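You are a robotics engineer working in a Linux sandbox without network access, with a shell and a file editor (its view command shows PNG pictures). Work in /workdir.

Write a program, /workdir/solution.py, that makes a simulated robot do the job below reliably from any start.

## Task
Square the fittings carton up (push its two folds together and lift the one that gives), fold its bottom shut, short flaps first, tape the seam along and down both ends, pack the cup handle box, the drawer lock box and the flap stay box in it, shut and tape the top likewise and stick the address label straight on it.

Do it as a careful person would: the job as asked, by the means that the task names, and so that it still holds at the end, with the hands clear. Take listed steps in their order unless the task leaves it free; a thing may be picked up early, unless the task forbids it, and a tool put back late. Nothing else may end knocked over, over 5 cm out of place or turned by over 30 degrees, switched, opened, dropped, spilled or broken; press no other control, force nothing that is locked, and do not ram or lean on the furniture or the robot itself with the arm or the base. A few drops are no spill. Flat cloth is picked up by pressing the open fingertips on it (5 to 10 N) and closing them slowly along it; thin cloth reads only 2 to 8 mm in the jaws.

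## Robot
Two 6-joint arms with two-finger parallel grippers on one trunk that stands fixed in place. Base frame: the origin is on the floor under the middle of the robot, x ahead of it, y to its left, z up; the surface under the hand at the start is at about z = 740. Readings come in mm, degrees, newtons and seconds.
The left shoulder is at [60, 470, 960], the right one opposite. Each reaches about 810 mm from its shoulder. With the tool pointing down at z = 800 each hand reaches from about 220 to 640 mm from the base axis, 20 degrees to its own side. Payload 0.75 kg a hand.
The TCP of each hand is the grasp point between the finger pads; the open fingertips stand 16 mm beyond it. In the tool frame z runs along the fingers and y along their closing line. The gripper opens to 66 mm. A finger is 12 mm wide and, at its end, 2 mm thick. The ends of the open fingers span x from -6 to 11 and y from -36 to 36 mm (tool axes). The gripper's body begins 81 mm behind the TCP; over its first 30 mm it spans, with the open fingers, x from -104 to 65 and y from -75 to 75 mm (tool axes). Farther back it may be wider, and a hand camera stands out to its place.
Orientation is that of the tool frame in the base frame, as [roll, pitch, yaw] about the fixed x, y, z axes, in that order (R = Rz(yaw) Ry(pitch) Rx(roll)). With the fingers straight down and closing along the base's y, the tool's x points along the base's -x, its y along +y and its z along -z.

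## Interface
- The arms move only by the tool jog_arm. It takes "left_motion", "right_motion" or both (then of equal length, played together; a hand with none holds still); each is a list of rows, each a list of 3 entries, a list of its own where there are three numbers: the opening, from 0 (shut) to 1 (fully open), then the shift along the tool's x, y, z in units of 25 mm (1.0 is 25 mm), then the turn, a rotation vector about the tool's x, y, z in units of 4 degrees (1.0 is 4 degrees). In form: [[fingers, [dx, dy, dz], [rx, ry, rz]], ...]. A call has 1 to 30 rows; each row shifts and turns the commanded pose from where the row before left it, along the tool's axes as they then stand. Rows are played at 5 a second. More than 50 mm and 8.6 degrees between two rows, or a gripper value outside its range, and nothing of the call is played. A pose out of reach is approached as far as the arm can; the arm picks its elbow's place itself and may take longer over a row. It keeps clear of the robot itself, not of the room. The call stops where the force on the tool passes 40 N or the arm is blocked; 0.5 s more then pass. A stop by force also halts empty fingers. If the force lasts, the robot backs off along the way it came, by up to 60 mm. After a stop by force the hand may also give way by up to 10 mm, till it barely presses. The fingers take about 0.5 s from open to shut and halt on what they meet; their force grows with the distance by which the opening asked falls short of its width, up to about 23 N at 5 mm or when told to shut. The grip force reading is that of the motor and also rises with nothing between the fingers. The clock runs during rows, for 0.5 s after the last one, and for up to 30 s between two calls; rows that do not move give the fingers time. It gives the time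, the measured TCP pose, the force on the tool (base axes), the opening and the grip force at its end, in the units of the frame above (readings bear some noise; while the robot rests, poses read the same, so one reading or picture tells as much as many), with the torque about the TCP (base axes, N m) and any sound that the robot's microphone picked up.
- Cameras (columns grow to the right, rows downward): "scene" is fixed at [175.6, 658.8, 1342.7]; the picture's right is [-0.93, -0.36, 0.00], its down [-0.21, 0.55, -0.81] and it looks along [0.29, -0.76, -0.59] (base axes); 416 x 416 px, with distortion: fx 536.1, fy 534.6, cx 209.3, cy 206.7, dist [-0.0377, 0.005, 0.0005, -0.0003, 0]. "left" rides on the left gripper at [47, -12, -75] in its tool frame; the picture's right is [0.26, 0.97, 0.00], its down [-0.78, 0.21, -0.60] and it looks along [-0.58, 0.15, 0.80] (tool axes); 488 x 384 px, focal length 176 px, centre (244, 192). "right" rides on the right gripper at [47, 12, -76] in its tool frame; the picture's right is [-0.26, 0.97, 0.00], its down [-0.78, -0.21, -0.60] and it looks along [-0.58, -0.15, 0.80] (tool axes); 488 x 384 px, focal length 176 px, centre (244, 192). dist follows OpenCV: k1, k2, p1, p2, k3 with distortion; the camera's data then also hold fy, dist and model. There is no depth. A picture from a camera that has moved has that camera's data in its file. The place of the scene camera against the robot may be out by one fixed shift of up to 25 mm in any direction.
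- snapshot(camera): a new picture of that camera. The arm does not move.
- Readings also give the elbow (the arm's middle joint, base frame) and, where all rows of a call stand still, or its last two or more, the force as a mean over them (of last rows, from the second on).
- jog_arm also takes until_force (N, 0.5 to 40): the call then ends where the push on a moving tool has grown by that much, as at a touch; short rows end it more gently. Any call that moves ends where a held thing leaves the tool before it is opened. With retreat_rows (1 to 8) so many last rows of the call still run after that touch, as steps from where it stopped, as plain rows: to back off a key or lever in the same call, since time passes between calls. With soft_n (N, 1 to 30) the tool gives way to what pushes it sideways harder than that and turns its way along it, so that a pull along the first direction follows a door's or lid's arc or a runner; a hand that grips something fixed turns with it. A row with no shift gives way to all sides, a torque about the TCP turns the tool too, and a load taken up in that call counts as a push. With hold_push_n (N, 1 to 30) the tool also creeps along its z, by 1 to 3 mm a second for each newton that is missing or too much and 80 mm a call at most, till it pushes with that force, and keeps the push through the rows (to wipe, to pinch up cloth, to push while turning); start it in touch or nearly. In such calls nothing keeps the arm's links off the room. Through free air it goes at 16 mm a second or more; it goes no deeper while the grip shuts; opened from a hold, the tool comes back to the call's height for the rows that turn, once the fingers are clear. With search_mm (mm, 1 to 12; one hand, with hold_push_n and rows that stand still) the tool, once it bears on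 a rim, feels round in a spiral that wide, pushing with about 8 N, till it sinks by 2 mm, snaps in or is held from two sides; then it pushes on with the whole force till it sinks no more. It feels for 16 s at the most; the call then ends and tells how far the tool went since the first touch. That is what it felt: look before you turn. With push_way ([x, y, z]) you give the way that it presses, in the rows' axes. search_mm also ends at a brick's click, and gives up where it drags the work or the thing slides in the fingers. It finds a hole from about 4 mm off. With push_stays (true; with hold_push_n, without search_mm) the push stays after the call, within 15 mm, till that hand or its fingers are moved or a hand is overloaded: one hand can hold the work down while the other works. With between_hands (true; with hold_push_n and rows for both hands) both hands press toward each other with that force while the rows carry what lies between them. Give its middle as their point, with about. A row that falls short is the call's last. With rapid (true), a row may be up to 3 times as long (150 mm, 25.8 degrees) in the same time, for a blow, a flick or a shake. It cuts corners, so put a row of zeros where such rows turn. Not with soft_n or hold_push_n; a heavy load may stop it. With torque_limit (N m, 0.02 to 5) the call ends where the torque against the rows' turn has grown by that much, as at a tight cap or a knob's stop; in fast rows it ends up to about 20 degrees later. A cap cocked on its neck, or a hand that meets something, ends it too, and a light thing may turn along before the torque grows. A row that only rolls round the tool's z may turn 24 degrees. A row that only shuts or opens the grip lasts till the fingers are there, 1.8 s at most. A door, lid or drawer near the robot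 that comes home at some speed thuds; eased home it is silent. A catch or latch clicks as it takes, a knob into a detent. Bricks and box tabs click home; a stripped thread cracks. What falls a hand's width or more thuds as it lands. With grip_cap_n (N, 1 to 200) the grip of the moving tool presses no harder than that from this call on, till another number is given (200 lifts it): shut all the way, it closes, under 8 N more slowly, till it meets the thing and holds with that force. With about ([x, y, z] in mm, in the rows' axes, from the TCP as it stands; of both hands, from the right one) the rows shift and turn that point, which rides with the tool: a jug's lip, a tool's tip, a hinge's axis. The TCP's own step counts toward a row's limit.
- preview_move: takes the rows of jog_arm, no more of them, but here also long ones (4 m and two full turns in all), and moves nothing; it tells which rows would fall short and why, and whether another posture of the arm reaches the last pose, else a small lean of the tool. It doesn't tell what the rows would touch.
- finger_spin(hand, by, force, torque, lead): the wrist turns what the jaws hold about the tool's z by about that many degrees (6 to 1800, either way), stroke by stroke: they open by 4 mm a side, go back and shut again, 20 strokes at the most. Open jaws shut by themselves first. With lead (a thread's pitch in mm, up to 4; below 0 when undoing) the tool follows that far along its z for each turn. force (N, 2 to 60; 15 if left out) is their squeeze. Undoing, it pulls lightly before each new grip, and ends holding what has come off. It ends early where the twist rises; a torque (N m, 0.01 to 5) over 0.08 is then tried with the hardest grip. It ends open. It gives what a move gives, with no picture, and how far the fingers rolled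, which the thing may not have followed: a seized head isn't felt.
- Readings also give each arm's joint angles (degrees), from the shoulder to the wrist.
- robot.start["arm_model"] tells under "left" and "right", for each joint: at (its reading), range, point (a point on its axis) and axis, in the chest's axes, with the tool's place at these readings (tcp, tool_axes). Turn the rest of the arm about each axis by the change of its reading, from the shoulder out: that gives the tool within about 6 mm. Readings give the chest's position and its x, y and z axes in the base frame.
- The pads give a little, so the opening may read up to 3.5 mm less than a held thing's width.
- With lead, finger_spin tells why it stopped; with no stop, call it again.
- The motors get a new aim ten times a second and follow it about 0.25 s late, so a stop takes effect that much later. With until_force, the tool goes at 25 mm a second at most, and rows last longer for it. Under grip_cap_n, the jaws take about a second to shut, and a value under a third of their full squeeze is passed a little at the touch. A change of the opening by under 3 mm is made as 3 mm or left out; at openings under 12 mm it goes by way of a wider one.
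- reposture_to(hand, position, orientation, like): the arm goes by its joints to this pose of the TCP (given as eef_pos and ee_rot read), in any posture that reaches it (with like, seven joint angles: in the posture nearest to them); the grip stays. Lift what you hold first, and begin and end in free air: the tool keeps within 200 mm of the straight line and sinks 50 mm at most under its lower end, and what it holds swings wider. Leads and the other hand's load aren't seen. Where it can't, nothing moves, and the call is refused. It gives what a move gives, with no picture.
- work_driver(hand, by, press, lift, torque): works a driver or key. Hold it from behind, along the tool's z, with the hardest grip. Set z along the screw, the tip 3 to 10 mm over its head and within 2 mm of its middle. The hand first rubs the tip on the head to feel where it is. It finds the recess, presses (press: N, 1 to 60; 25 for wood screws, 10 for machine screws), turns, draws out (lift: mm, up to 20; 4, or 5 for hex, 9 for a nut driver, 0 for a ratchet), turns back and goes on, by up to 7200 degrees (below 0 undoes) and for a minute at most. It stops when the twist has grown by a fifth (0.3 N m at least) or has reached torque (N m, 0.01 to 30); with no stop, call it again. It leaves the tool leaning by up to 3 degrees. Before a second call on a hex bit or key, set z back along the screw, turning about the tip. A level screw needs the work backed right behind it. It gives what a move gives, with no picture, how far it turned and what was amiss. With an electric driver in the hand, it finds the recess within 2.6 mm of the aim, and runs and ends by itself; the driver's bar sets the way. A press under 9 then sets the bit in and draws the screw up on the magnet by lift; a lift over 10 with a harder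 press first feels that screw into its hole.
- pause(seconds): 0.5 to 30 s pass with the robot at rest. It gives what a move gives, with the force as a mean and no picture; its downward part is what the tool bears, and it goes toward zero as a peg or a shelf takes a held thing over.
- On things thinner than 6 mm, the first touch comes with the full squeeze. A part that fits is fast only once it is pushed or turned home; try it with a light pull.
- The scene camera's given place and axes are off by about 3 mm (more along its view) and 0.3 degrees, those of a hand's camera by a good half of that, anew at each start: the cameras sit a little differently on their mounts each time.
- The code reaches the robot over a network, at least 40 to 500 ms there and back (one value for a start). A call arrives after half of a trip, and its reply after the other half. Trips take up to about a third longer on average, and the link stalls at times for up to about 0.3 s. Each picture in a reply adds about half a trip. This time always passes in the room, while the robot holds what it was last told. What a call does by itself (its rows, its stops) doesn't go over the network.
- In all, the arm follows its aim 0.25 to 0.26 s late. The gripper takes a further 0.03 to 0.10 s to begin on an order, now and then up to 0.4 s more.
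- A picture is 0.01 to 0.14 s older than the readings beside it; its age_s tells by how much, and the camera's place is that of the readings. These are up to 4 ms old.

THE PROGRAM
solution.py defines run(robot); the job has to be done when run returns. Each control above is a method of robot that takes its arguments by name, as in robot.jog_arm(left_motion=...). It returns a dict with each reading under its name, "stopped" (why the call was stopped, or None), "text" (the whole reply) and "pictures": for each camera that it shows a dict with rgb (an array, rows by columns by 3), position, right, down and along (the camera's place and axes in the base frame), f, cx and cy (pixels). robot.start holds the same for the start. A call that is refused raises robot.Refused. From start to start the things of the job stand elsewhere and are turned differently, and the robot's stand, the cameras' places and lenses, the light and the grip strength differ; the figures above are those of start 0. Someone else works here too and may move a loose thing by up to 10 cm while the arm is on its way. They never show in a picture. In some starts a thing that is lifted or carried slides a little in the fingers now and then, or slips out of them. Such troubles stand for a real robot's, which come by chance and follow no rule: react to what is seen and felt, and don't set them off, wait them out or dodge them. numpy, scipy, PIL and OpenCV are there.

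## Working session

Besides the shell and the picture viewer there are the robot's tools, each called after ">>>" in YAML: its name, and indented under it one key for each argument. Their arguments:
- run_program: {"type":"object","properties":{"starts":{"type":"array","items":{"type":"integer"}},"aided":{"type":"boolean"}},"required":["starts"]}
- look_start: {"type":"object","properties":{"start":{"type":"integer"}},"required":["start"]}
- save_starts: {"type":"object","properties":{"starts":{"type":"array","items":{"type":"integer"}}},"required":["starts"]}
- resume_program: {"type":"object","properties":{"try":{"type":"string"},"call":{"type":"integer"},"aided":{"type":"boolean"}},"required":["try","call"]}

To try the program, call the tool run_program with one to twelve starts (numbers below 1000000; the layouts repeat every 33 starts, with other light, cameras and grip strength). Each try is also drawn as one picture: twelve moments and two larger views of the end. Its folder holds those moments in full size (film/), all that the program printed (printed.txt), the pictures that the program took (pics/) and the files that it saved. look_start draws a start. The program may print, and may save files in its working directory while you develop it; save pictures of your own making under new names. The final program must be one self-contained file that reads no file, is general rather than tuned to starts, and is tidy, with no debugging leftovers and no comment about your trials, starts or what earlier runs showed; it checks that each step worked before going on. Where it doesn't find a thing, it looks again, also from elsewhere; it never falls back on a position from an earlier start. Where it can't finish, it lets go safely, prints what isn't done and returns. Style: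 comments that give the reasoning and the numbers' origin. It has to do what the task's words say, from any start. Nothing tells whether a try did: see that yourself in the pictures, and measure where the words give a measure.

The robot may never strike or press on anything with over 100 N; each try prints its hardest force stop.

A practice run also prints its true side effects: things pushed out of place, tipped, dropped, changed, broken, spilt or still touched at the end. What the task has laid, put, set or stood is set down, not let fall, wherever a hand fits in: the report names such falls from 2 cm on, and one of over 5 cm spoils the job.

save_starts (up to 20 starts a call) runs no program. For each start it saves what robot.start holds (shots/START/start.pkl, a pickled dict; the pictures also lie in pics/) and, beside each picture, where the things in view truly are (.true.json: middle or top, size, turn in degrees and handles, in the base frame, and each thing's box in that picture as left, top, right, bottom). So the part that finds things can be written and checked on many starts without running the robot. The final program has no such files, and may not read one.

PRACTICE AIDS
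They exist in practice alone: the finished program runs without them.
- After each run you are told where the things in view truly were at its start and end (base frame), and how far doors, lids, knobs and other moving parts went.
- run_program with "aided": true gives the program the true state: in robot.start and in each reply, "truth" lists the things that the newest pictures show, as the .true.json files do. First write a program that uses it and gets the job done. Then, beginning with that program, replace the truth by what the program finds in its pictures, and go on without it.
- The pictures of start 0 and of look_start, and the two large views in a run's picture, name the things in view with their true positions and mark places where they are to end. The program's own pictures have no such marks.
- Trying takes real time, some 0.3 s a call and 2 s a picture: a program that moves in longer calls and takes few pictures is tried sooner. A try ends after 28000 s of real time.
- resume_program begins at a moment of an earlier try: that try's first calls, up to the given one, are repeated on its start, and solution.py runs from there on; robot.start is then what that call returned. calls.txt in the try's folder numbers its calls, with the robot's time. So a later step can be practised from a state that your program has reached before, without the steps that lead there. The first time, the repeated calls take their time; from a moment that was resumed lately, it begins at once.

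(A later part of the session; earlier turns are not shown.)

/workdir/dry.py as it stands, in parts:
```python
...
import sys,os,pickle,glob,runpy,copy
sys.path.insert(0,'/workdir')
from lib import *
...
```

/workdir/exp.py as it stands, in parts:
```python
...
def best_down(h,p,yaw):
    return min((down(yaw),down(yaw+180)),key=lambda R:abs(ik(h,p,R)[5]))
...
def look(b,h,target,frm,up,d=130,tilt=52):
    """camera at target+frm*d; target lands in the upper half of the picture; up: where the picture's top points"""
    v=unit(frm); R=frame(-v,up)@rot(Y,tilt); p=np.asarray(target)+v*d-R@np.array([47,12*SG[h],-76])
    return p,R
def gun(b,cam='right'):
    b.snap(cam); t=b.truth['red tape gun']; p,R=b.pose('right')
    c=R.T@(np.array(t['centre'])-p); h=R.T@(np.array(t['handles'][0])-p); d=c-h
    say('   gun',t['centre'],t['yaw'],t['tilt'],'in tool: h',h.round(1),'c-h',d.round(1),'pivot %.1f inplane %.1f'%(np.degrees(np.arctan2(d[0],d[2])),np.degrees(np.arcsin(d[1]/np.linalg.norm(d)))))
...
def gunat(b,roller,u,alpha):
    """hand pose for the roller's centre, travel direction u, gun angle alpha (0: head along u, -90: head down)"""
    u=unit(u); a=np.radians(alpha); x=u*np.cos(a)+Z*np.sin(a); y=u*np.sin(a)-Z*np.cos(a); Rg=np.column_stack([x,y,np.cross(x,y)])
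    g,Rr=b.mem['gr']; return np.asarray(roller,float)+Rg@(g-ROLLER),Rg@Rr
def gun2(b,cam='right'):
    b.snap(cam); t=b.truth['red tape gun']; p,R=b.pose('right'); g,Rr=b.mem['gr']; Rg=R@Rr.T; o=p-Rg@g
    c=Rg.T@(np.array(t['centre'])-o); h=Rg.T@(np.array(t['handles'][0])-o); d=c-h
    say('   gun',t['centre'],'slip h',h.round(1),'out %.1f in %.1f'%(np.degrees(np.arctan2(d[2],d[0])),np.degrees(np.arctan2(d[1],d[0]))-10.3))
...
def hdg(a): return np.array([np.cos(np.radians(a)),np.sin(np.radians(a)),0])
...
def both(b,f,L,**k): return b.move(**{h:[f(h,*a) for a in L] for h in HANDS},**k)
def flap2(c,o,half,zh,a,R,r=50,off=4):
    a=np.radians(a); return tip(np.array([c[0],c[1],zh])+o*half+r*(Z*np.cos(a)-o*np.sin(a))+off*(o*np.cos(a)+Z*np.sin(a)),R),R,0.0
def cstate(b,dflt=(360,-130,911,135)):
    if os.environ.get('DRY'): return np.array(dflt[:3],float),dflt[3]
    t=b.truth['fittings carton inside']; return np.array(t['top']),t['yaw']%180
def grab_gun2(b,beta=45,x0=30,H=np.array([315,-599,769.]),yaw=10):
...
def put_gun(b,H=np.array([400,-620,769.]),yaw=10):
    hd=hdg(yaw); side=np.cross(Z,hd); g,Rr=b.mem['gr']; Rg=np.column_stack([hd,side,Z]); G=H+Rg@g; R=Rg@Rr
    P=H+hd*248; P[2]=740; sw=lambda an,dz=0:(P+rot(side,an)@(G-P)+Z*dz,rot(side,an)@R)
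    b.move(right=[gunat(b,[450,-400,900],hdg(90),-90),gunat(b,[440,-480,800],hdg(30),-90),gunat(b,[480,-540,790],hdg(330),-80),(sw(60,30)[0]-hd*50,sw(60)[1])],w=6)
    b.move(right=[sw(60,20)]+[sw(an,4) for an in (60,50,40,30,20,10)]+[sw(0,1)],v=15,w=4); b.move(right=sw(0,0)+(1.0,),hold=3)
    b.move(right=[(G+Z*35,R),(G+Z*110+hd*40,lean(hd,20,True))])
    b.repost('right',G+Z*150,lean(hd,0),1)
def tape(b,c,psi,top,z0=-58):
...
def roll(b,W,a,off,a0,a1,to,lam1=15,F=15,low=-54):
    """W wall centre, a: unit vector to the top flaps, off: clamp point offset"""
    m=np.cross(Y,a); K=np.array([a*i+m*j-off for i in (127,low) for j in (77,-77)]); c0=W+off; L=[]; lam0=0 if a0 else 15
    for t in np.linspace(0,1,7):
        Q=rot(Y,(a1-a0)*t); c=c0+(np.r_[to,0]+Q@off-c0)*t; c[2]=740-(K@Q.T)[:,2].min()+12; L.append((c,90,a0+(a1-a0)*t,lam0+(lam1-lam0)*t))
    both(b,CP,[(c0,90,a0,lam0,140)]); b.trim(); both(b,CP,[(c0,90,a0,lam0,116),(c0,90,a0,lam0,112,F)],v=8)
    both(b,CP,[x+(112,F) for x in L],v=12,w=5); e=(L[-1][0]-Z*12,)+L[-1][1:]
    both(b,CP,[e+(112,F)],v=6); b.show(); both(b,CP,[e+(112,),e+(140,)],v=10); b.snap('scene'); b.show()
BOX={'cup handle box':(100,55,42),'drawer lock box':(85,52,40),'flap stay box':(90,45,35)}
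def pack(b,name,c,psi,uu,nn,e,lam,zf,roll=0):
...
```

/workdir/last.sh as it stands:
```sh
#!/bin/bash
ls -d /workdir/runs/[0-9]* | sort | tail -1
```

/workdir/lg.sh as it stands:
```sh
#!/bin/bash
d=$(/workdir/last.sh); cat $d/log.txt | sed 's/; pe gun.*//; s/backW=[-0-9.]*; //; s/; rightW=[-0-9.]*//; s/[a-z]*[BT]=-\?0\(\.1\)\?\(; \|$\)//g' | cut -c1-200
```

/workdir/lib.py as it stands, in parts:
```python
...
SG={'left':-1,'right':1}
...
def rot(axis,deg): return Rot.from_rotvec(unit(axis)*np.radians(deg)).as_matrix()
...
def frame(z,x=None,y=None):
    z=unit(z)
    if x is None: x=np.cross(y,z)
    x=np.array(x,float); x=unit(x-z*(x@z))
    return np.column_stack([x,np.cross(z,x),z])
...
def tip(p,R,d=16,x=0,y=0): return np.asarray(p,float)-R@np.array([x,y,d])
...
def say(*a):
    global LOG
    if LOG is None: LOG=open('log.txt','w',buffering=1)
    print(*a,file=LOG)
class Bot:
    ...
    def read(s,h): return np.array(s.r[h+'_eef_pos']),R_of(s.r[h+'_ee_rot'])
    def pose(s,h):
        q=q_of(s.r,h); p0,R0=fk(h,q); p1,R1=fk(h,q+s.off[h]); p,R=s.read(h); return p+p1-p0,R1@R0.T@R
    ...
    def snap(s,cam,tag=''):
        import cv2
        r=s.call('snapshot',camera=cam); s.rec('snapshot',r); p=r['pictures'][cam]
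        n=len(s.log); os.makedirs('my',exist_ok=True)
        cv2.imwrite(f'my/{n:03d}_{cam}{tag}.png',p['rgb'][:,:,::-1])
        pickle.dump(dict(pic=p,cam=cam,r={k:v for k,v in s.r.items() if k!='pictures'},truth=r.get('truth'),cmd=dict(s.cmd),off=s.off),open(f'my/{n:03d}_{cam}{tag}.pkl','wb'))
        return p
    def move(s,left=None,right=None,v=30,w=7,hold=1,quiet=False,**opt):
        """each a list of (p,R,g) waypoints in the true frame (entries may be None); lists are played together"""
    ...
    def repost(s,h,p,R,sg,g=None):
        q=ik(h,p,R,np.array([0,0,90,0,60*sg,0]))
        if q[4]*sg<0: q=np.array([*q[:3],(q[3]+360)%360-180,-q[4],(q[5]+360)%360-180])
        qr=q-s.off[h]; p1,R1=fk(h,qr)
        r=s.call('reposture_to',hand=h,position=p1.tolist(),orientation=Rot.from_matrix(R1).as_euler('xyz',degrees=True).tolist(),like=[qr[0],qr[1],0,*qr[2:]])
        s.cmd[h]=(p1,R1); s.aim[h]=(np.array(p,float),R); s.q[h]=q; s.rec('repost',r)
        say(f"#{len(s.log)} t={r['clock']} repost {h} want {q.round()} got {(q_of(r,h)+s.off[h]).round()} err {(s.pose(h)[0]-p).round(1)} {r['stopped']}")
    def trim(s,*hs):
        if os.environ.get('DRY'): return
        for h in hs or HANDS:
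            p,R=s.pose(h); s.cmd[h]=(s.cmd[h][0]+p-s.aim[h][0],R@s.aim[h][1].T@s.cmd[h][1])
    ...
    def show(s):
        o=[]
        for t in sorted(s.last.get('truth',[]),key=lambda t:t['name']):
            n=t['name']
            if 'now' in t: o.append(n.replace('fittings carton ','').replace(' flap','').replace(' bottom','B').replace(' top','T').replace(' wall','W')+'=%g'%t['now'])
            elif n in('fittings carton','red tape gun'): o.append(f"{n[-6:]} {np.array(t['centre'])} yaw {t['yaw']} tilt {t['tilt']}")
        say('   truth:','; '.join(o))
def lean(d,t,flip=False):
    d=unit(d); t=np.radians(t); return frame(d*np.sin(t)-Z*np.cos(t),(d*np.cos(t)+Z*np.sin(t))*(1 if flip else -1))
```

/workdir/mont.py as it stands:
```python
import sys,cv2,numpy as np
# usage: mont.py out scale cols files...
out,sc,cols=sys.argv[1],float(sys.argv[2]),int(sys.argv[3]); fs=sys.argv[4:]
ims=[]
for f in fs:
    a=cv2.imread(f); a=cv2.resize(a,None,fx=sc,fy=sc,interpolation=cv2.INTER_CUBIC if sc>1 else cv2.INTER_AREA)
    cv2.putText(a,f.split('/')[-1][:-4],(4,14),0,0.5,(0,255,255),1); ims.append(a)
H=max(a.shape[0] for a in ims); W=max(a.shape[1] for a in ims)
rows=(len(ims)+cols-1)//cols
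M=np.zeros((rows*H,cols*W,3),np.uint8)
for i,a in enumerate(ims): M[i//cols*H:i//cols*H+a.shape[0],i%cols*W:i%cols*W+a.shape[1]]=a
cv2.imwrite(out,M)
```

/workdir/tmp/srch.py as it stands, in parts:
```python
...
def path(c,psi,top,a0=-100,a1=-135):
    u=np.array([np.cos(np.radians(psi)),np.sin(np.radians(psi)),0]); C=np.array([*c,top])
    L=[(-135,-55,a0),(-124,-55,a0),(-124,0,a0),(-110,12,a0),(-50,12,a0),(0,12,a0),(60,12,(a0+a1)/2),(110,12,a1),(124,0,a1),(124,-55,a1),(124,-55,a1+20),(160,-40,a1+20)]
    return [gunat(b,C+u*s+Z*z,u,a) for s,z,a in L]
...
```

```bash
cd /workdir
cat >> exp.py <<'E'
def shorts(b,c,psi,zh):
    u=hdg(psi); n=hdg(psi-90); C=np.array([c[0],c[1],zh])
    def P(h,uu,z,gap,ln,f=0,a=0):
        """inner fingertip at uu,z"""
        o=-SG[h]*u; R=rot(np.cross(Z,o),ln)@frame(-Z,-n); w=rot(np.cross(Z,o),ln)@o
        return tip(C+o*uu+Z*z+w*gap/2,R),R,gap/66,-f*(o*np.cos(np.radians(a))+Z*np.sin(np.radians(a)))
    def A(a,r=48,off=4,ln=18,f=3):
        t=np.radians(a); return (111-r*np.sin(t)+off*np.cos(t),r*np.cos(t)+off*np.sin(t),48,ln,f,a)
    both(b,P,[(165,110,48,18),(140,55,48,18)]); b.trim()
    both(b,P,[A(0,50,10,18,0)]+[A(a,50-a/8,4,18-a/7) for a in range(15,91,15)],v=10); b.show()
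    both(b,P,[(73,-10,48,0),(73,-33,48,0)],v=8); b.show()
    both(b,P,[(86,-33,30,0),(96,-33,17,0)],v=4,hold=3); b.show()
    both(b,P,[(73,-33,48,0),(73,-33,48,0),(73,37,48,0),(100,110,48,20)],v=10); b.snap('scene'); b.show()
def yawto(b,c,psi0,T,psi1,z):
    c=np.array([c[0],c[1],z]); T=np.array([T[0],T[1],z])
    def pin(c,psi,dz=0,g=None):
        n=hdg(psi-90); return c-n*77+Z*dz,best_down('right',c-n*77,psi-90),g
    b.move(left=(b.aim['left'][0]+[0,90,40],None))
    b.move(right=[pin(c,psi0,70,0.6),pin(c,psi0,45)]); b.trim('right'); b.move(right=pin(c,psi0),v=15); b.move(right=pin(c,psi0,0,0.0),hold=3,grip_cap_n=200)
    b.move(right=[pin(c+(T-c)*k/6,psi0+(psi1-psi0)*k/6,0.5) for k in range(1,7)],v=15,w=5); b.move(right=pin(T,psi1,0,0.5),hold=3); b.move(right=pin(T,psi1,70)); b.snap('scene'); b.show()
def longs(b,c,psi,zh):
    u=hdg(psi); n=hdg(psi-90); RR={'left':lean(-Y,45),'right':lean(Y,45)}; ex={'left':0,'right':0}
    def lf(h,a,f=0,r=62,off=4):
        o=-SG[h]*n; return flap2(c,o,77,zh,a,RR[h],r,off)+(-f*(o*np.cos(np.radians(a))+Z*np.sin(np.radians(a)))-o*ex[h],)
    both(b,lf,[(0,0,125,30),(0,0,62,30)]); b.trim()
    for a,f in ((0,0),(10,6.5),(18,7.5),(27,7.5),(38,7.5),(50,7.5),(63,7.5),(77,7.5),(90,8)):
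        both(b,lf,[(a,f,64-a/10)],v=6,quiet=a not in(27,90))
        if a: ex['left']+=0.14*(b.pose('left')[0]-b.aim['left'][0])@n
    b.show(); ex['left']=0
    both(b,lf,[(90,5,55),(75,4,55),(60,2,55),(40,0,55,8),(30,0,70,40)],v=10); b.snap('scene'); b.show()
E
cat > solution.py <<'E'
import sys; sys.path.insert(0,'/workdir')
from exp import *
def run(robot):
    b=Bot(robot,'049',185)
    b.snap('scene'); c,psi=cstate(b,(301,-20,748,88))
    pack(b,'flap stay box',c,psi,29,36,28,20,747)
    pack(b,'cup handle box',c,psi,0,12,10,0,785)
    b.repost('right',np.array([300,-250,990.]),lean(X,0),1); b.snap('scene'); c,psi=cstate(b,(301,-20,748,88))
    shorts(b,c,psi,839)
    c,psi=cstate(b,(301,-20,748,88))
    yawto(b,c,psi,(355,-115),135,903)
    c,psi=cstate(b,(355,-115,748,135)); say(c,psi)
    longs(b,c,psi,843)
E
python3 dry.py 27 049 185; grep -A3 "#13[5-9]\|#140" runs/045_start27/log.txt | grep "^#" | cut -c1-100
```

```text
dry lines 45
#135 t=322.8 r [ 209.   43. 1052.] err [-0.2 -0.5 -2.8] a2.5 F [-4.  9.  0.] o 22.6
#136 t=324.4 r [ 228.   23. 1062.] err [-5.1  1.1  1.4] a2.4 F [-5. 10.  2.] o 22.6
#137 t=328.9 r [ 492. -260. 1177.] err [-1.9 -1.   1.9] a0.3 F [-3. -1. -7.] o 21.8
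#139 t=330.6 l [ 378.    5. 1014.] err [ 2.2  0.4 -1. ] a0.7 F [ 5. -4. -1.] o 0.0
#141 t=340.0 r [ 506. -601.  970.] err [3.3 1.4 1.8] a1.4 F [-5.  0. -6.] o 21.4
#142 t=345.6 r [ 429. -615.  763.] err [10.4  9.3  4.3] a1.8 F [-0.  0. -0.] o 21.8
#143 t=346.9 r [ 429. -615.  762.] err [9.7 8.9 4.6] a1.9 F [-0.  1.  1.] o 65.9
```

>>> resume_program:
  try: "runs/049_start27"
  call: 185
  aided: true

```text
start 27: the program ran to its end; ended at 525 s after 56 calls; force stops 0; side effects: none; picture: runs/050_start27/film.png
truly, at the start (base frame, mm): fittings carton middle [380.0, -155.0, 742.0], turned -90.0 degrees; cup handle box middle [277.0, 168.0, 761.0], turned 119.0 degrees; fittings carton inside top [335.0, -155.0, 818.0], turned -90.0 degrees; drawer lock box middle [398.0, 225.0, 760.0], turned -78.0 degrees; flap stay box middle [404.0, 70.0, 757.0], turned -167.0 degrees; address label middle [505.0, 140.0, 815.0], turned -90.0 degrees; fittings carton back wall middle [380.0, -305.0, 751.0], turned to 178.0 degrees (shut 90.0, open 0.0); fittings carton back bottom flap middle [291.0, -305.0, 751.0], turned to 0.0 degrees (shut 90.0, open 0.0); fittings carton left wall middle [380.0, -120.0, 748.0], turned to 2.0 degrees (shut 90.0, open 0.0); fittings carton front bottom flap middle [291.0, -155.0, 742.0], turned to 0.0 degrees (shut 90.0, open 0.0); fittings carton left bottom flap middle [295.0, -120.0, 748.0], turned to 0.0 degrees (shut 90.0, open 0.0); fittings carton back top flap middle [469.0, -305.0, 751.0], turned to 0.0 degrees (shut 90.0, open 0.0); fittings carton front top flap middle [469.0, -155.0, 742.0], turned to 0.0 degrees (shut 90.0, open 0.0); fittings carton left top flap middle [465.0, -120.0,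 748.0], turned to 0.0 degrees (shut 90.0, open 0.0); label feeder middle [531.0, 140.0, 777.0], turned -90.0 degrees; leaflet middle [739.0, -230.0, 873.0], turned -90.0 degrees
truly, at the end (base frame, mm): fittings carton middle [403.0, -55.0, 792.0], turned -45.0 degrees; cup handle box middle [352.0, -103.0, 805.0], turned 46.0 degrees; fittings carton inside top [349.0, -110.0, 748.0], turned -45.0 degrees; drawer lock box middle [380.0, -112.0, 766.0], turned 44.0 degrees; flap stay box middle [343.0, -76.0, 764.0], turned -136.0 degrees; address label middle [505.0, 140.0, 815.0], turned -90.0 degrees; fittings carton front top flap middle [383.0, -76.0, 868.0], turned to 48.3 degrees (shut 90.0, open 0.0); fittings carton back top flap middle [315.0, -145.0, 869.0], turned to 46.3 degrees (shut 90.0, open 0.0); fittings carton left top flap middle [298.0, -58.0, 841.0], turned to 87.2 degrees (shut 90.0, open 0.0); fittings carton back wall middle [295.0, -165.0, 792.0], turned to 90.6 degrees (shut 90.0, open 0.0); fittings carton right top flap middle [401.0, -163.0, 841.0], turned to 87.1 degrees (shut 90.0, open 0.0); fittings carton left wall middle [270.0, -31.0, 792.0], turned to 89.4 degrees (shut 90.0, open 0.0); fittings carton front bottom flap middle [376.0, -82.0, 742.0], turned to 90.0 degrees (shut 90.0, open 0.0); fittings carton right wall middle [428.0, -189.0, 792.0], turned to 89.4 degrees (shut 90.0, open 0.0); fittings carton back bottom flap middle [323.0, -138.0, 742.0], turned to 90.0 degrees (shut 90.0, open 0.0); fittings carton left bottom flap middle [298.0, -58.0, 745.0], turned to 89.7 degrees (shut 90.0, open 0.0)
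truly, parts that move: fittings carton back wall turns from 90 (shut) to 0 (open) degrees: 178 at the start, 90.6 to 178 on the way, 90.6 at the end; fittings carton back bottom flap turns from 90 (shut) to 0 (open) degrees: 0 at the start, 0 to 90.1 on the way, 90 at the end; fittings carton left wall turns from 90 (shut) to 0 (open) degrees: 2 at the start, 2 to 89.4 on the way, 89.4 at the end; fittings carton front bottom flap turns from 90 (shut) to 0 (open) degrees: 0 at the start, 0 to 90.2 on the way, 90 at the end; fittings carton left bottom flap turns from 90 (shut) to 0 (open) degrees: 0 at the start, 0 to 89.9 on the way, 89.7 at the end; fittings carton back top flap turns from 90 (shut) to 0 (open) degrees: 0 at the start, 0 to 90.3 on the way, 46.3 at the end; fittings carton front top flap turns from 90 (shut) to 0 (open) degrees: 0 at the start, 0 to 90.3 on the way, 48.3 at the end; fittings carton left top flap turns from 90 (shut) to 0 (open) degrees: 0 at the start, 0 to 156.2 on the way, 87.2 at the end
```

```bash
cd /workdir; ./lg.sh | sed 's/backB=[0-9.]*; //;s/frontB=[0-9.]*; //;s/leftB=[0-9.]*; //;s/rightB=[0-9.]*; //'
```

```text
#188 t=431.5 l [367. 347. 771.] err [-0.7 -0.3 -0.3] a0.3 F [1. 0. 1.] o 65.9
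#189 t=433.3 l [367. 347. 771.] err [-1.1 -0.4 -0.7] a0.4 F [ 1. -0.  5.] o 44.5
#192 t=440.4 l [338.   8. 841.] err [ 0.8 -2.7  0.7] a0.5 F [-0.  2. -1.] o 44.5
#194 t=442.9 l [338.   8. 801.] err [10.  -1.5 10.3] a1.6 F [1. 2. 9.] o 44.5
   truth: carton [378. -22. 792.] yaw -92.0 tilt 90; backT=0.6; leftT=1.4; leftW=88.6; rightT=1.4
   held [325.0, 7.0, 800.0] 2
#196 t=444.7 l [338.   8. 801.] err [ 7.1 -0.2  3. ] a0.9 F [1. 1. 4.] o 54.2
  STOP stopped in row 3 (left hand): the held thing left the tool; the commanded pose is now the measured one
#198 t=447.8 l [338.   8. 960.] err [-1.4 -0.2  0.7] a0.5 F [ 0.  0. -2.] o 52.6
   truth: carton [378. -22. 792.] yaw -92.0 tilt 90; backT=0.6; leftT=1.4; leftW=88.6; rightT=1.4
   set [322.0, 8.0, 764.0] 177.0 7
#202 t=456.2 l [252. 409. 778.] err [ 0.  -0.1  0. ] a0.1 F [ 0. -0.  1.] o 65.9
#203 t=458.0 l [252. 409. 778.] err [-0.4 -0.4 -0.9] a0.1 F [1. 0. 5.] o 54.6
#206 t=466.3 l [313. -20. 863.] err [ 1.5  0.7 -0.2] a0.6 F [-0. -1. -1.] o 54.6
#208 t=468.8 l [313. -20. 823.] err [2.  0.  0.1] a0.7 F [-0. -1. -1.] o 54.6
   truth: carton [378. -22. 792.] yaw -92.0 tilt 90; backT=0.6; leftT=1.4; leftW=88.6; rightT=1.4
   held [307.0, -20.0, 808.0] 1
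#210 t=470.5 l [313. -20. 823.] err [ 2.3 -0.4 -1.1] a0.4 F [ 1. -2.  1.] o 63.6
#211 t=472.6 l [313. -20. 960.] err [0.2 1.1 3.4] a0.8 F [-1.  4. -2.] o 63.6
   truth: carton [378. -22. 792.] yaw -92.0 tilt 90; backT=0.6; leftT=1.4; leftW=88.6; rightT=1.4
   set [307.0, -19.0, 805.0] -1.0 5
#214 t=477.5 repost right want [ 43.  -5. 109.   0.  76.  43.] got [ 42.  -5. 110.   0.  76.  42.] err [-2.4 -3.  -5. ] None
#216 t=479.6 l [307. 148. 902.] err [0.9 1.  0.9] a0.8 F [-0. -1.  2.] o 47.6 | r [ 295. -188.  902.] err [-2.5 -2.6 -4.8] a0.9 F [-0.  0.  2.] o 48.0
#217 t=483.0 l [304.  78. 857.] err [ 1.7 -2.1  2.8] a0.8 F [-1.  1.  5.] o 48.0 | r [ 298. -118.  857.] err [1.2 3.4 1.8] a0.7 F [-1.  1.  5.] o 48.4
   truth: carton [378. -22. 792.] yaw -92.0 tilt 90; backT=0.6; leftT=82.1; leftW=88.6; rightT=82.2
#218 t=484.8 l [304.  77. 822.] err [ 2.  -2.3  3.6] a0.6 F [ 2. -2.  4.] o 47.6 | r [ 298. -117.  822.] err [1.6 2.2 3. ] a0.6 F [-0.  2.  6.] o 48.0
   truth: carton [378. -22. 792.] yaw -92.0 tilt 90; backT=0.6; leftT=128.1; leftW=88.6; rightT=125.8
#219 t=486.4 l [305.  84. 822.] err [ 4.3 -0.5  0.1] a0.6 F [ 3. -5. -2.] o 17.6 | r [ 297. -124.  822.] err [1.6 1.7 0.7] a0.7 F [ 3.  5. -1.] o 17.6
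   truth: carton [378. -21. 792.] yaw -92.0 tilt 90; backT=0.6; leftT=156.2; leftW=88.6; rightT=155.2
#220 t=490.6 l [305. 108. 956.] err [ 0.2 -0.8  0.1] a0.2 F [ 3. -3. -0.] o 47.6 | r [ 297. -148.  956.] err [ 0.1 -0.7 -1.1] a0.2 F [ 2.  2. -0.] o 47.6
   truth: carton [378. -21. 792.] yaw -92.0 tilt 90; backT=0.6; leftT=83.9; leftW=88.6; rightT=83.2
#222 t=492.3 l [305. 198. 996.] err [ 0.5 -0.4  0.2] a0.3 F [ 3. -2.  0.] o 47.6
#223 t=496.0 r [224. -17. 948.] err [ 1.1 -1.3 -0.9] a0.4 F [1. 1. 1.] o 39.8
#224 t=497.4 r [224. -17. 903.] err [1.  0.8 0.8] a0.4 F [-0.  0.  1.] o 39.8
#225 t=499.0 r [224. -17. 903.] err [ 0.6  0.9 -0.3] a0.2 F [ 0. -1.  3.] o 2.3
#226 t=502.2 r [ 301. -169.  904.] err [-5.5  5.7  1.7] a0.5 F [-1.  4.  2.] o 2.3
#227 t=503.6 r [ 301. -169.  903.] err [-1.   2.   1.9] a0.4 F [ 1.  2. -0.] o 33.5
#228 t=504.9 r [ 301. -169.  973.] err [-0.3 -0.9 -1.1] a0.3 F [ 1.  0. -3.] o 33.5
   truth: carton [402. -55. 792.] yaw -45.0 tilt 90; leftT=83.8; leftW=88.6; rightT=83.2
[ 348. -109.  748.] 135.0
#230 t=509.4 l [424. -22. 916.] err [ 0.2 -0.6 -0.2] a0.3 F [-0.  0.  1.] o 0.0 | r [ 272. -196.  916.] err [-2.2  0.7 -0.3] a0.6 F [ 0. -0.  1.] o 0.0
#234 t=514.7 l [385. -60. 911.] err [ 7.4  4.8 -3.5] a0.9 F [5. 4. 4.] o 0.0 | r [ 311. -158.  911.] err [-0.   0.8  0.6] a0.6 F [-6. -6.  4.] o 0.0
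#239 t=521.4 l [364. -82. 858.] err [-6.2 -2.6  2.8] a0.8 F [-0.  8. 17.] o 0.0 | r [ 332. -136.  858.] err [1.2 2.6 2.4] a0.3 F [-0.  0. 12.] o 0.0
   truth: carton [403. -55. 792.] yaw -45.0 tilt 90; backT=90.3; frontT=90.3; leftT=90; leftW=89.4; rightT=90
#240 t=524.8 l [402. -43. 935.] err [-0.4 -0.  -3.3] a0.8 F [-1. -1. -2.] o 0.0 | r [ 294. -175.  935.] err [-0.9  0.7 -0.5] a0.5 F [ 2.  2. -2.] o 0.0
   truth: carton [403. -55. 792.] yaw -45.0 tilt 90; backT=46.3; frontT=48.3; leftT=87.2; leftW=89.4; rightT=87.1
```

```bash
cd /workdir
cat > solution.py <<'E'
import sys; sys.path.insert(0,'/workdir')
from exp import *
def run(robot):
    b=Bot(robot,'050',241)
    c,psi=np.array([349,-110]),135; u=hdg(psi); C=np.array([c[0],c[1],846.])
    b.move(right=(np.array([350,-500,1000.]),lean(X,0),1.0),left=(np.array([330,100,980.]),lean(-u,40),1.0)); b.snap('right')
    t=b.truth['red tape gun']; say(t); H=np.array(t['handles'][0]) if not os.environ.get('DRY') else np.array([400,-620,769.])
    grab_gun2(b,H=H,yaw=t['yaw']); gun2(b,'right')
    b.move(right=[gunat(b,[480,-540,790],hdg(330),-80),gunat(b,[440,-480,800],hdg(30),-90),gunat(b,[450,-400,800],hdg(90),-90),gunat(b,C-u*170-Z*55,u,-90)],w=6); b.trim(); gun2(b,'scene')
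    tape(b,c,psi,846)
    put_gun(b); b.snap('right'); say(b.truth['red tape gun']); b.trim('right'); b.snap('scene')
E
python3 dry.py 27 050 241
```

```text
dry lines 39
```

>>> resume_program:
  try: "runs/050_start27"
  call: 241
  aided: true

```text
start 27: the program crashed; ended at 553 s after 14 calls; force stops 1, the hardest at 46 N; side effects: carton gun is still touched; picture: runs/051_start27/film.png
truly, at the start (base frame, mm): fittings carton middle [380.0, -155.0, 742.0], turned -90.0 degrees; cup handle box middle [277.0, 168.0, 761.0], turned 119.0 degrees; fittings carton inside top [335.0, -155.0, 818.0], turned -90.0 degrees; drawer lock box middle [398.0, 225.0, 760.0], turned -78.0 degrees; flap stay box middle [404.0, 70.0, 757.0], turned -167.0 degrees; address label middle [505.0, 140.0, 815.0], turned -90.0 degrees; fittings carton back wall middle [380.0, -305.0, 751.0], turned to 178.0 degrees (shut 90.0, open 0.0); fittings carton back bottom flap middle [291.0, -305.0, 751.0], turned to 0.0 degrees (shut 90.0, open 0.0); fittings carton left wall middle [380.0, -120.0, 748.0], turned to 2.0 degrees (shut 90.0, open 0.0); fittings carton front bottom flap middle [291.0, -155.0, 742.0], turned to 0.0 degrees (shut 90.0, open 0.0); fittings carton left bottom flap middle [295.0, -120.0, 748.0], turned to 0.0 degrees (shut 90.0, open 0.0); fittings carton back top flap middle [469.0, -305.0, 751.0], turned to 0.0 degrees (shut 90.0, open 0.0); fittings carton front top flap middle [469.0, -155.0, 742.0], turned to 0.0 degrees (shut 90.0, open 0.0); fittings carton left top flap middle [465.0, -120.0, 748.0], turned to 0.0 degrees (shut 90.0, open 0.0); label feeder middle [531.0, 140.0, 777.0], turned -90.0 degrees; leaflet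 middle [739.0, -230.0, 873.0], turned -90.0 degrees
truly, at the end (base frame, mm): fittings carton middle [378.0, 25.0, 792.0], turned -28.0 degrees; cup handle box middle [252.0, 399.0, 761.0], turned 90.0 degrees; fittings carton inside top [342.0, -42.0, 748.0], turned -28.0 degrees; drawer lock box middle [371.0, -36.0, 766.0], turned 59.0 degrees; flap stay box middle [340.0, 353.0, 757.0], turned 174.0 degrees; address label middle [505.0, 140.0, 815.0], turned -90.0 degrees; red tape gun middle [499.0, -271.0, 925.0], turned -177.0 degrees; fittings carton right top flap middle [441.0, -96.0, 877.0], turned to 1.4 degrees (shut 90.0, open 0.0); fittings carton right wall middle [442.0, -96.0, 792.0], turned to 88.6 degrees (shut 90.0, open 0.0); fittings carton back top flap middle [309.0, -111.0, 881.0], turned to 1.5 degrees (shut 90.0, open 0.0); leaflet middle [739.0, -230.0, 873.0], turned -90.0 degrees; fittings carton back wall middle [309.0, -112.0, 792.0], turned to 91.4 degrees (shut 90.0, open 0.0); fittings carton right bottom flap middle [408.0, -79.0, 746.0], turned to 89.8 degrees (shut 90.0, open 0.0); fittings carton front top flap middle [378.0, 25.0, 881.0], turned to 0.1 degrees (shut 90.0, open 0.0); fittings carton back bottom flap middle [327.0, -78.0, 742.0], turned to 90.0 degrees (shut 90.0, open 0.0); fittings carton front bottom flap middle [360.0, -8.0, 742.0], turned to 90.1 degrees (shut 90.0, open 0.0)
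truly, parts that move: fittings carton back wall turns from 90 (shut) to 0 (open) degrees: 178 at the start, 91.4 to 178 on the way, 91.4 at the end; fittings carton back bottom flap turns from 90 (shut) to 0 (open) degrees: 0 at the start, 0 to 90.1 on the way, 90 at the end; fittings carton left wall turns from 90 (shut) to 0 (open) degrees: 2 at the start, 2 to 88.6 on the way, 88.6 at the end; fittings carton front bottom flap turns from 90 (shut) to 0 (open) degrees: 0 at the start, 0 to 90.2 on the way, 90.1 at the end; fittings carton left bottom flap turns from 90 (shut) to 0 (open) degrees: 0 at the start, 0 to 89.9 on the way, 89.8 at the end; fittings carton back top flap turns from 90 (shut) to 0 (open) degrees: 0 at the start, -0.3 to 2.2 on the way, 1.5 at the end; fittings carton front top flap turns from 90 (shut) to 0 (open) degrees: 0 at the start, 0 to 0.1 on the way, 0.1 at the end; fittings carton left top flap turns from 90 (shut) to 0 (open) degrees: 0 at the start, 0 to 1.4 on the way, 1.4 at the end
Traceback (most recent call last):
  File "solution.py", line 10, in run
    tape(b,c,psi,846)
    ~~~~^^^^^^^^^^^^^
  File "/workdir/exp.py", line 120, in tape
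    b.move(left=L(65)); b.trim('left'); b.move(left=[L(40,5),L(20,12),L(3,14)],v=8); b.show()
    ~~~~~~^^^^^^^^^^^^
  File "/workdir/lib.py", line 121, in move
    r=s.call('jog_arm',**a,**opt)
  File "/workdir/lib.py", line 72, in call
    r=getattr(s.robot,name)(**k)
Refused: row 1 steps farther than a row can; nothing moved
```

```bash
cd /workdir; ./lg.sh | sed 's/backB=[0-9.]*; //;s/frontB=[0-9.]*; //;s/leftB=[0-9.]*; //;s/rightB=[0-9.]*; //'
```

```text
#242 t=527.5 l [330. 100. 980.] err [ 36.9 277.4  87. ] a8.2 F [3. 1. 2.] o 65.9 | r [ 350. -500. 1000.] err [ 0.3  0.7 -2.2] a0.7 F [-2.  1. -2.] o 65.5
{'name': 'red tape gun', 'centre': [502.0, -576.0, 769.0], 'size': [307.0, 125.0, 58.0], 'yaw': 11.0, 'tilt': 0, 'foot_top_z': [740.0, 798.0], 'handles': [[414.0, -610.0, 769.0]]}
#244 t=529.6 r [ 443. -604.  912.] err [ 1.   3.2 -2.9] a0.7 F [-2.  1.  0.] o 65.5
#245 t=532.4 repost right want [-21.  15. 110.  17.  39. 136.] got [-21.  16. 110.  17.  39. 136.] err [-0.9  1.3 -2.7] None
#246 t=534.1 r [ 443. -604.  797.] err [-2.9  2.7 -4.7] a0.9 F [ 0. -0.  1.] o 65.5
#247 t=535.9 r [ 443. -604.  762.] err [ 0.  -0.8 -0.1] a0.2 F [-1.  1.  2.] o 65.5
#248 t=537.9 r [ 443. -604.  762.] err [ 1.1 -2.   0.2] a0.3 F [-2.  1.  2.] o 21.8
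#249 t=542.3 r [ 569. -580.  942.] err [-1.6 -1.6 -6.3] a0.7 F [-7.  2. -6.] o 21.8
#250 t=543.5 r [ 520. -589.  972.] err [-1.2 -3.  -9.6] a1.3 F [ 8. -1. -4.] o 21.8
   gun [556.0, -568.0, 911.0] slip h [1.9 0.2 4.6] out -0.1 in -0.0
#253 t=552.9 r [ 497. -248.  996.] err [ -4.6  -3.4 -10.2] a1.3 F [-3. -1. -4.] o 21.8
   gun [499.0, -271.0, 925.0] slip h [-2.   2.6  1.4] out -0.4 in -0.7
```

```bash
cd /workdir; python3 - <<'E'
s=open('solution.py').read()
s=s.replace("    c,psi=np.array([349,-110]),135;","    assert np.linalg.norm(np.array(robot.start['left_eef_pos'])-b.r['left_eef_pos'])<10\n    c,psi=np.array([349,-110]),135;")
open('solution.py','w').write(s)
E
grep -n -i "stop\|left the" runs/051_start27/calls.txt | head; sed -n 1,12p runs/051_start27/calls.txt
```

```text
1 2.5 s jog_arm
2 4.5 s jog_arm
3 6.1 s jog_arm
4 9.8 s jog_arm
5 12.0 s jog_arm
6 13.6 s jog_arm
7 16.7 s jog_arm
8 18.7 s jog_arm
9 20.2 s jog_arm
10 24.4 s jog_arm
11 26.6 s jog_arm
12 28.1 s jog_arm
```

>>> resume_program:
  try: "runs/050_start27"
  call: 240
  aided: true

```text
start 27: the program crashed; ended at 519 s after 0 calls; force stops 2, the hardest at 57 N; side effects: flap stay box was let fall 3 cm into its place; picture: runs/052_start27/film.png
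truly, at the start (base frame, mm): fittings carton middle [380.0, -155.0, 742.0], turned -90.0 degrees; cup handle box middle [277.0, 168.0, 761.0], turned 119.0 degrees; fittings carton inside top [335.0, -155.0, 818.0], turned -90.0 degrees; drawer lock box middle [398.0, 225.0, 760.0], turned -78.0 degrees; flap stay box middle [404.0, 70.0, 757.0], turned -167.0 degrees; address label middle [505.0, 140.0, 815.0], turned -90.0 degrees; fittings carton back wall middle [380.0, -305.0, 751.0], turned to 178.0 degrees (shut 90.0, open 0.0); fittings carton back bottom flap middle [291.0, -305.0, 751.0], turned to 0.0 degrees (shut 90.0, open 0.0); fittings carton left wall middle [380.0, -120.0, 748.0], turned to 2.0 degrees (shut 90.0, open 0.0); fittings carton front bottom flap middle [291.0, -155.0, 742.0], turned to 0.0 degrees (shut 90.0, open 0.0); fittings carton left bottom flap middle [295.0, -120.0, 748.0], turned to 0.0 degrees (shut 90.0, open 0.0); fittings carton back top flap middle [469.0, -305.0, 751.0], turned to 0.0 degrees (shut 90.0, open 0.0); fittings carton front top flap middle [469.0, -155.0, 742.0], turned to 0.0 degrees (shut 90.0, open 0.0); fittings carton left top flap middle [465.0, -120.0, 748.0], turned to 0.0 degrees (shut 90.0, open 0.0); label feeder middle [531.0, 140.0, 777.0], turned -90.0 degrees; leaflet middle [739.0, -230.0, 873.0], turned -90.0 degrees
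truly, at the end (base frame, mm): fittings carton middle [378.0, -22.0, 792.0], turned -92.0 degrees; cup handle box middle [250.0, 400.0, 761.0], turned 88.0 degrees; fittings carton inside top [301.0, -20.0, 748.0], turned -92.0 degrees; drawer lock box middle [319.0, -44.0, 766.0], turned -3.0 degrees; flap stay box middle [322.0, 8.0, 764.0], turned 177.0 degrees; address label middle [505.0, 140.0, 815.0], turned -90.0 degrees; fittings carton right top flap middle [298.0, -132.0, 877.0], turned to 1.5 degrees (shut 90.0, open 0.0); fittings carton right wall middle [298.0, -133.0, 792.0], turned to 88.6 degrees (shut 90.0, open 0.0); fittings carton back top flap middle [224.0, -21.0, 881.0], turned to 0.6 degrees (shut 90.0, open 0.0); fittings carton front top flap middle [378.0, -22.0, 881.0], turned to 0.1 degrees (shut 90.0, open 0.0); fittings carton right bottom flap middle [298.0, -95.0, 746.0], turned to 89.8 degrees (shut 90.0, open 0.0); fittings carton back wall middle [224.0, -21.0, 792.0], turned to 91.4 degrees (shut 90.0, open 0.0); fittings carton left top flap middle [304.0, 89.0, 877.0], turned to 1.4 degrees (shut 90.0, open 0.0); fittings carton back bottom flap middle [262.0, -22.0, 742.0], turned to 90.1 degrees (shut 90.0, open 0.0); fittings carton front bottom flap middle [339.0, -21.0, 742.0], turned to 90.2 degrees (shut 90.0, open 0.0); fittings carton left wall middle [304.0, 90.0, 792.0], turned to 88.6 degrees (shut 90.0, open 0.0)
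truly, parts that move: fittings carton back wall turns from 90 (shut) to 0 (open) degrees: 178 at the start, 91.4 to 178 on the way, 91.4 at the end; fittings carton back bottom flap turns from 90 (shut) to 0 (open) degrees: 0 at the start, 0 to 90.1 on the way, 90.1 at the end; fittings carton left wall turns from 90 (shut) to 0 (open) degrees: 2 at the start, 2 to 88.6 on the way, 88.6 at the end; fittings carton front bottom flap turns from 90 (shut) to 0 (open) degrees: 0 at the start, 0 to 90.2 on the way, 90.2 at the end; fittings carton left bottom flap turns from 90 (shut) to 0 (open) degrees: 0 at the start, 0 to 89.9 on the way, 89.8 at the end; fittings carton back top flap turns from 90 (shut) to 0 (open) degrees: 0 at the start, 0 to 0.6 on the way, 0.6 at the end; fittings carton front top flap turns from 90 (shut) to 0 (open) degrees: 0 at the start, 0 to 0.1 on the way, 0.1 at the end; fittings carton left top flap turns from 90 (shut) to 0 (open) degrees: 0 at the start, 0 to 1.4 on the way, 1.4 at the end
Traceback (most recent call last):
  File "solution.py", line 5, in run
    assert np.linalg.norm(np.array(robot.start['left_eef_pos'])-b.r['left_eef_pos'])<10
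           ^^^^^^^^^^^^^^^^^^^^^^^^^^^^^^^^^^^^^^^^^^^^^^^^^^^^^^^^^^^^^^^^^^^^^^^^^^^^
AssertionError
```

```bash
cd /workdir; ./lg.sh | sed 's/backB=[0-9.]*; //;s/frontB=[0-9.]*; //;s/leftB=[0-9.]*; //;s/rightB=[0-9.]*; //'
```

```text
cat: /workdir/runs/052_start27/log.txt: No such file or directory
```

```bash
cd /workdir
cat > solution.py <<'E'
import sys; sys.path.insert(0,'/workdir')
from exp import *
def run(robot):
    b=Bot(robot)
    for k in ('address label','label feeder'): say(b.truth[k])
    b.move(left=look(b,'left',[465,140,812],[-0.1,1,0.35],-X,d=120,tilt=36)); b.trim('left'); b.snap('left')
    b.move(left=look(b,'left',[480,140,815],[-0.5,0.1,1],-X,d=120,tilt=45)); b.snap('left')
E
python3 dry.py 27; grep -h -A12 '"address label"' shots/27/pics/*scene.true.json | tr -d ' \n' | cut -c1-400
```

```text
dry lines 4
{"time_s":0.0,"things":[{"name":"fittingscarton","centre":[380.0,-155.0,742.0],"size":[220.0,101.0,4.0],"yaw":-90.0,"tilt":0,"foot_top_z":[740.0,743.0],"box":[173,204,240,247]},{"name":"cuphandlebox","centre":[277.0,168.0,761.0],"size":[100.0,55.0,42.0],"yaw":119.0,"tilt":0,"foot_top_z":[740.0,782.0],"box":[124,297,167,357]},{"name":"fittingscartoninside","top":[335.0,-155.0,818.0],"size":[208.0,1
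```

```bash
cd /workdir; sed -i 's/\[-0.1,1,0.35\]/[-0.1,1,0.5]/' solution.py
```

```text
(no output)
```

>>> run_program:
  starts: [27]
  aided: true

```text
start 27: the program ran to its end; ended at 6 s after 4 calls; force stops 0; side effects: none; picture: runs/053_start27/film.png
truly, at the start (base frame, mm): fittings carton middle [380.0, -155.0, 742.0], turned -90.0 degrees; cup handle box middle [277.0, 168.0, 761.0], turned 119.0 degrees; fittings carton inside top [335.0, -155.0, 818.0], turned -90.0 degrees; drawer lock box middle [398.0, 225.0, 760.0], turned -78.0 degrees; flap stay box middle [404.0, 70.0, 757.0], turned -167.0 degrees; address label middle [505.0, 140.0, 815.0], turned -90.0 degrees; fittings carton back wall middle [380.0, -305.0, 751.0], turned to 178.0 degrees (shut 90.0, open 0.0); fittings carton back bottom flap middle [291.0, -305.0, 751.0], turned to 0.0 degrees (shut 90.0, open 0.0); fittings carton left wall middle [380.0, -120.0, 748.0], turned to 2.0 degrees (shut 90.0, open 0.0); fittings carton front bottom flap middle [291.0, -155.0, 742.0], turned to 0.0 degrees (shut 90.0, open 0.0); fittings carton left bottom flap middle [295.0, -120.0, 748.0], turned to 0.0 degrees (shut 90.0, open 0.0); fittings carton back top flap middle [469.0, -305.0, 751.0], turned to 0.0 degrees (shut 90.0, open 0.0); fittings carton front top flap middle [469.0, -155.0, 742.0], turned to 0.0 degrees (shut 90.0, open 0.0); fittings carton left top flap middle [465.0, -120.0, 748.0], turned to 0.0 degrees (shut 90.0, open 0.0); label feeder middle [531.0, 140.0, 777.0], turned -90.0 degrees; leaflet middle [739.0, -230.0, 873.0], turned -90.0 degrees
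truly, at the end (base frame, mm): fittings carton middle [380.0, -155.0, 742.0], turned -90.0 degrees; cup handle box middle [277.0, 168.0, 761.0], turned 119.0 degrees; fittings carton inside top [335.0, -155.0, 818.0], turned -90.0 degrees; drawer lock box middle [398.0, 225.0, 760.0], turned -78.0 degrees; flap stay box middle [404.0, 70.0, 757.0], turned -167.0 degrees; address label middle [505.0, 140.0, 815.0], turned -90.0 degrees; label feeder middle [531.0, 140.0, 777.0], turned -90.0 degrees; fittings carton left top flap middle [465.0, -120.0, 748.0], turned to 0.0 degrees (shut 90.0, open 0.0); fittings carton left wall middle [380.0, -120.0, 748.0], turned to 2.0 degrees (shut 90.0, open 0.0); fittings carton front top flap middle [469.0, -155.0, 742.0], turned to 0.0 degrees (shut 90.0, open 0.0); fittings carton back wall middle [380.0, -305.0, 751.0], turned to 178.0 degrees (shut 90.0, open 0.0); fittings carton left bottom flap middle [295.0, -120.0, 748.0], turned to 0.0 degrees (shut 90.0, open 0.0); fittings carton back bottom flap middle [291.0, -305.0, 751.0], turned to 0.0 degrees (shut 90.0, open 0.0); fittings carton front bottom flap middle [291.0, -155.0, 742.0], turned to 0.0 degrees (shut 90.0, open 0.0); fittings carton back top flap middle [469.0, -305.0, 751.0], turned to 0.0 degrees (shut 90.0, open 0.0); leaflet middle [739.0, -230.0, 873.0], turned -90.0 degrees
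truly, parts that move: fittings carton back wall turns from 90 (shut) to 0 (open) degrees: 178 at the start, 178 to 178 on the way, 178 at the end; fittings carton back bottom flap turns from 90 (shut) to 0 (open) degrees: 0 at the start, 0 to 0 on the way, 0 at the end; fittings carton left wall turns from 90 (shut) to 0 (open) degrees: 2 at the start, 2 to 2 on the way, 2 at the end; fittings carton front bottom flap turns from 90 (shut) to 0 (open) degrees: 0 at the start, 0 to 0 on the way, 0 at the end; fittings carton left bottom flap turns from 90 (shut) to 0 (open) degrees: 0 at the start, 0 to 0 on the way, 0 at the end; fittings carton back top flap turns from 90 (shut) to 0 (open) degrees: 0 at the start, 0 to 0 on the way, 0 at the end; fittings carton front top flap turns from 90 (shut) to 0 (open) degrees: 0 at the start, 0 to 0 on the way, 0 at the end; fittings carton left top flap turns from 90 (shut) to 0 (open) degrees: 0 at the start, 0 to 0 on the way, 0 at the end
```

```bash
cd /workdir; ./lg.sh; d=$(./last.sh)/my; python3 mont.py tmp/m.png 1.5 2 $d/*.png
```

```text
{'name': 'address label', 'centre': [505.0, 140.0, 815.0], 'size': [76.0, 114.0, 0.0], 'yaw': -90.0, 'tilt': 0, 'foot_top_z': [814.0, 816.0]}
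{'name': 'label feeder', 'centre': [531.0, 140.0, 777.0], 'size': [120.0, 118.0, 75.0], 'yaw': -90.0, 'tilt': 0, 'foot_top_z': [740.0, 815.0]}
#1 t=3.0 l [456. 172. 815.] err [-3.7  0.5  2.1] a2.0 F [-11.   7.  10.] o 65.5
#3 t=5.7 l [447. 154. 834.] err [ 2.1 -2.5 -1.9] a1.9 F [-3.  4.  0.] o 65.9
```

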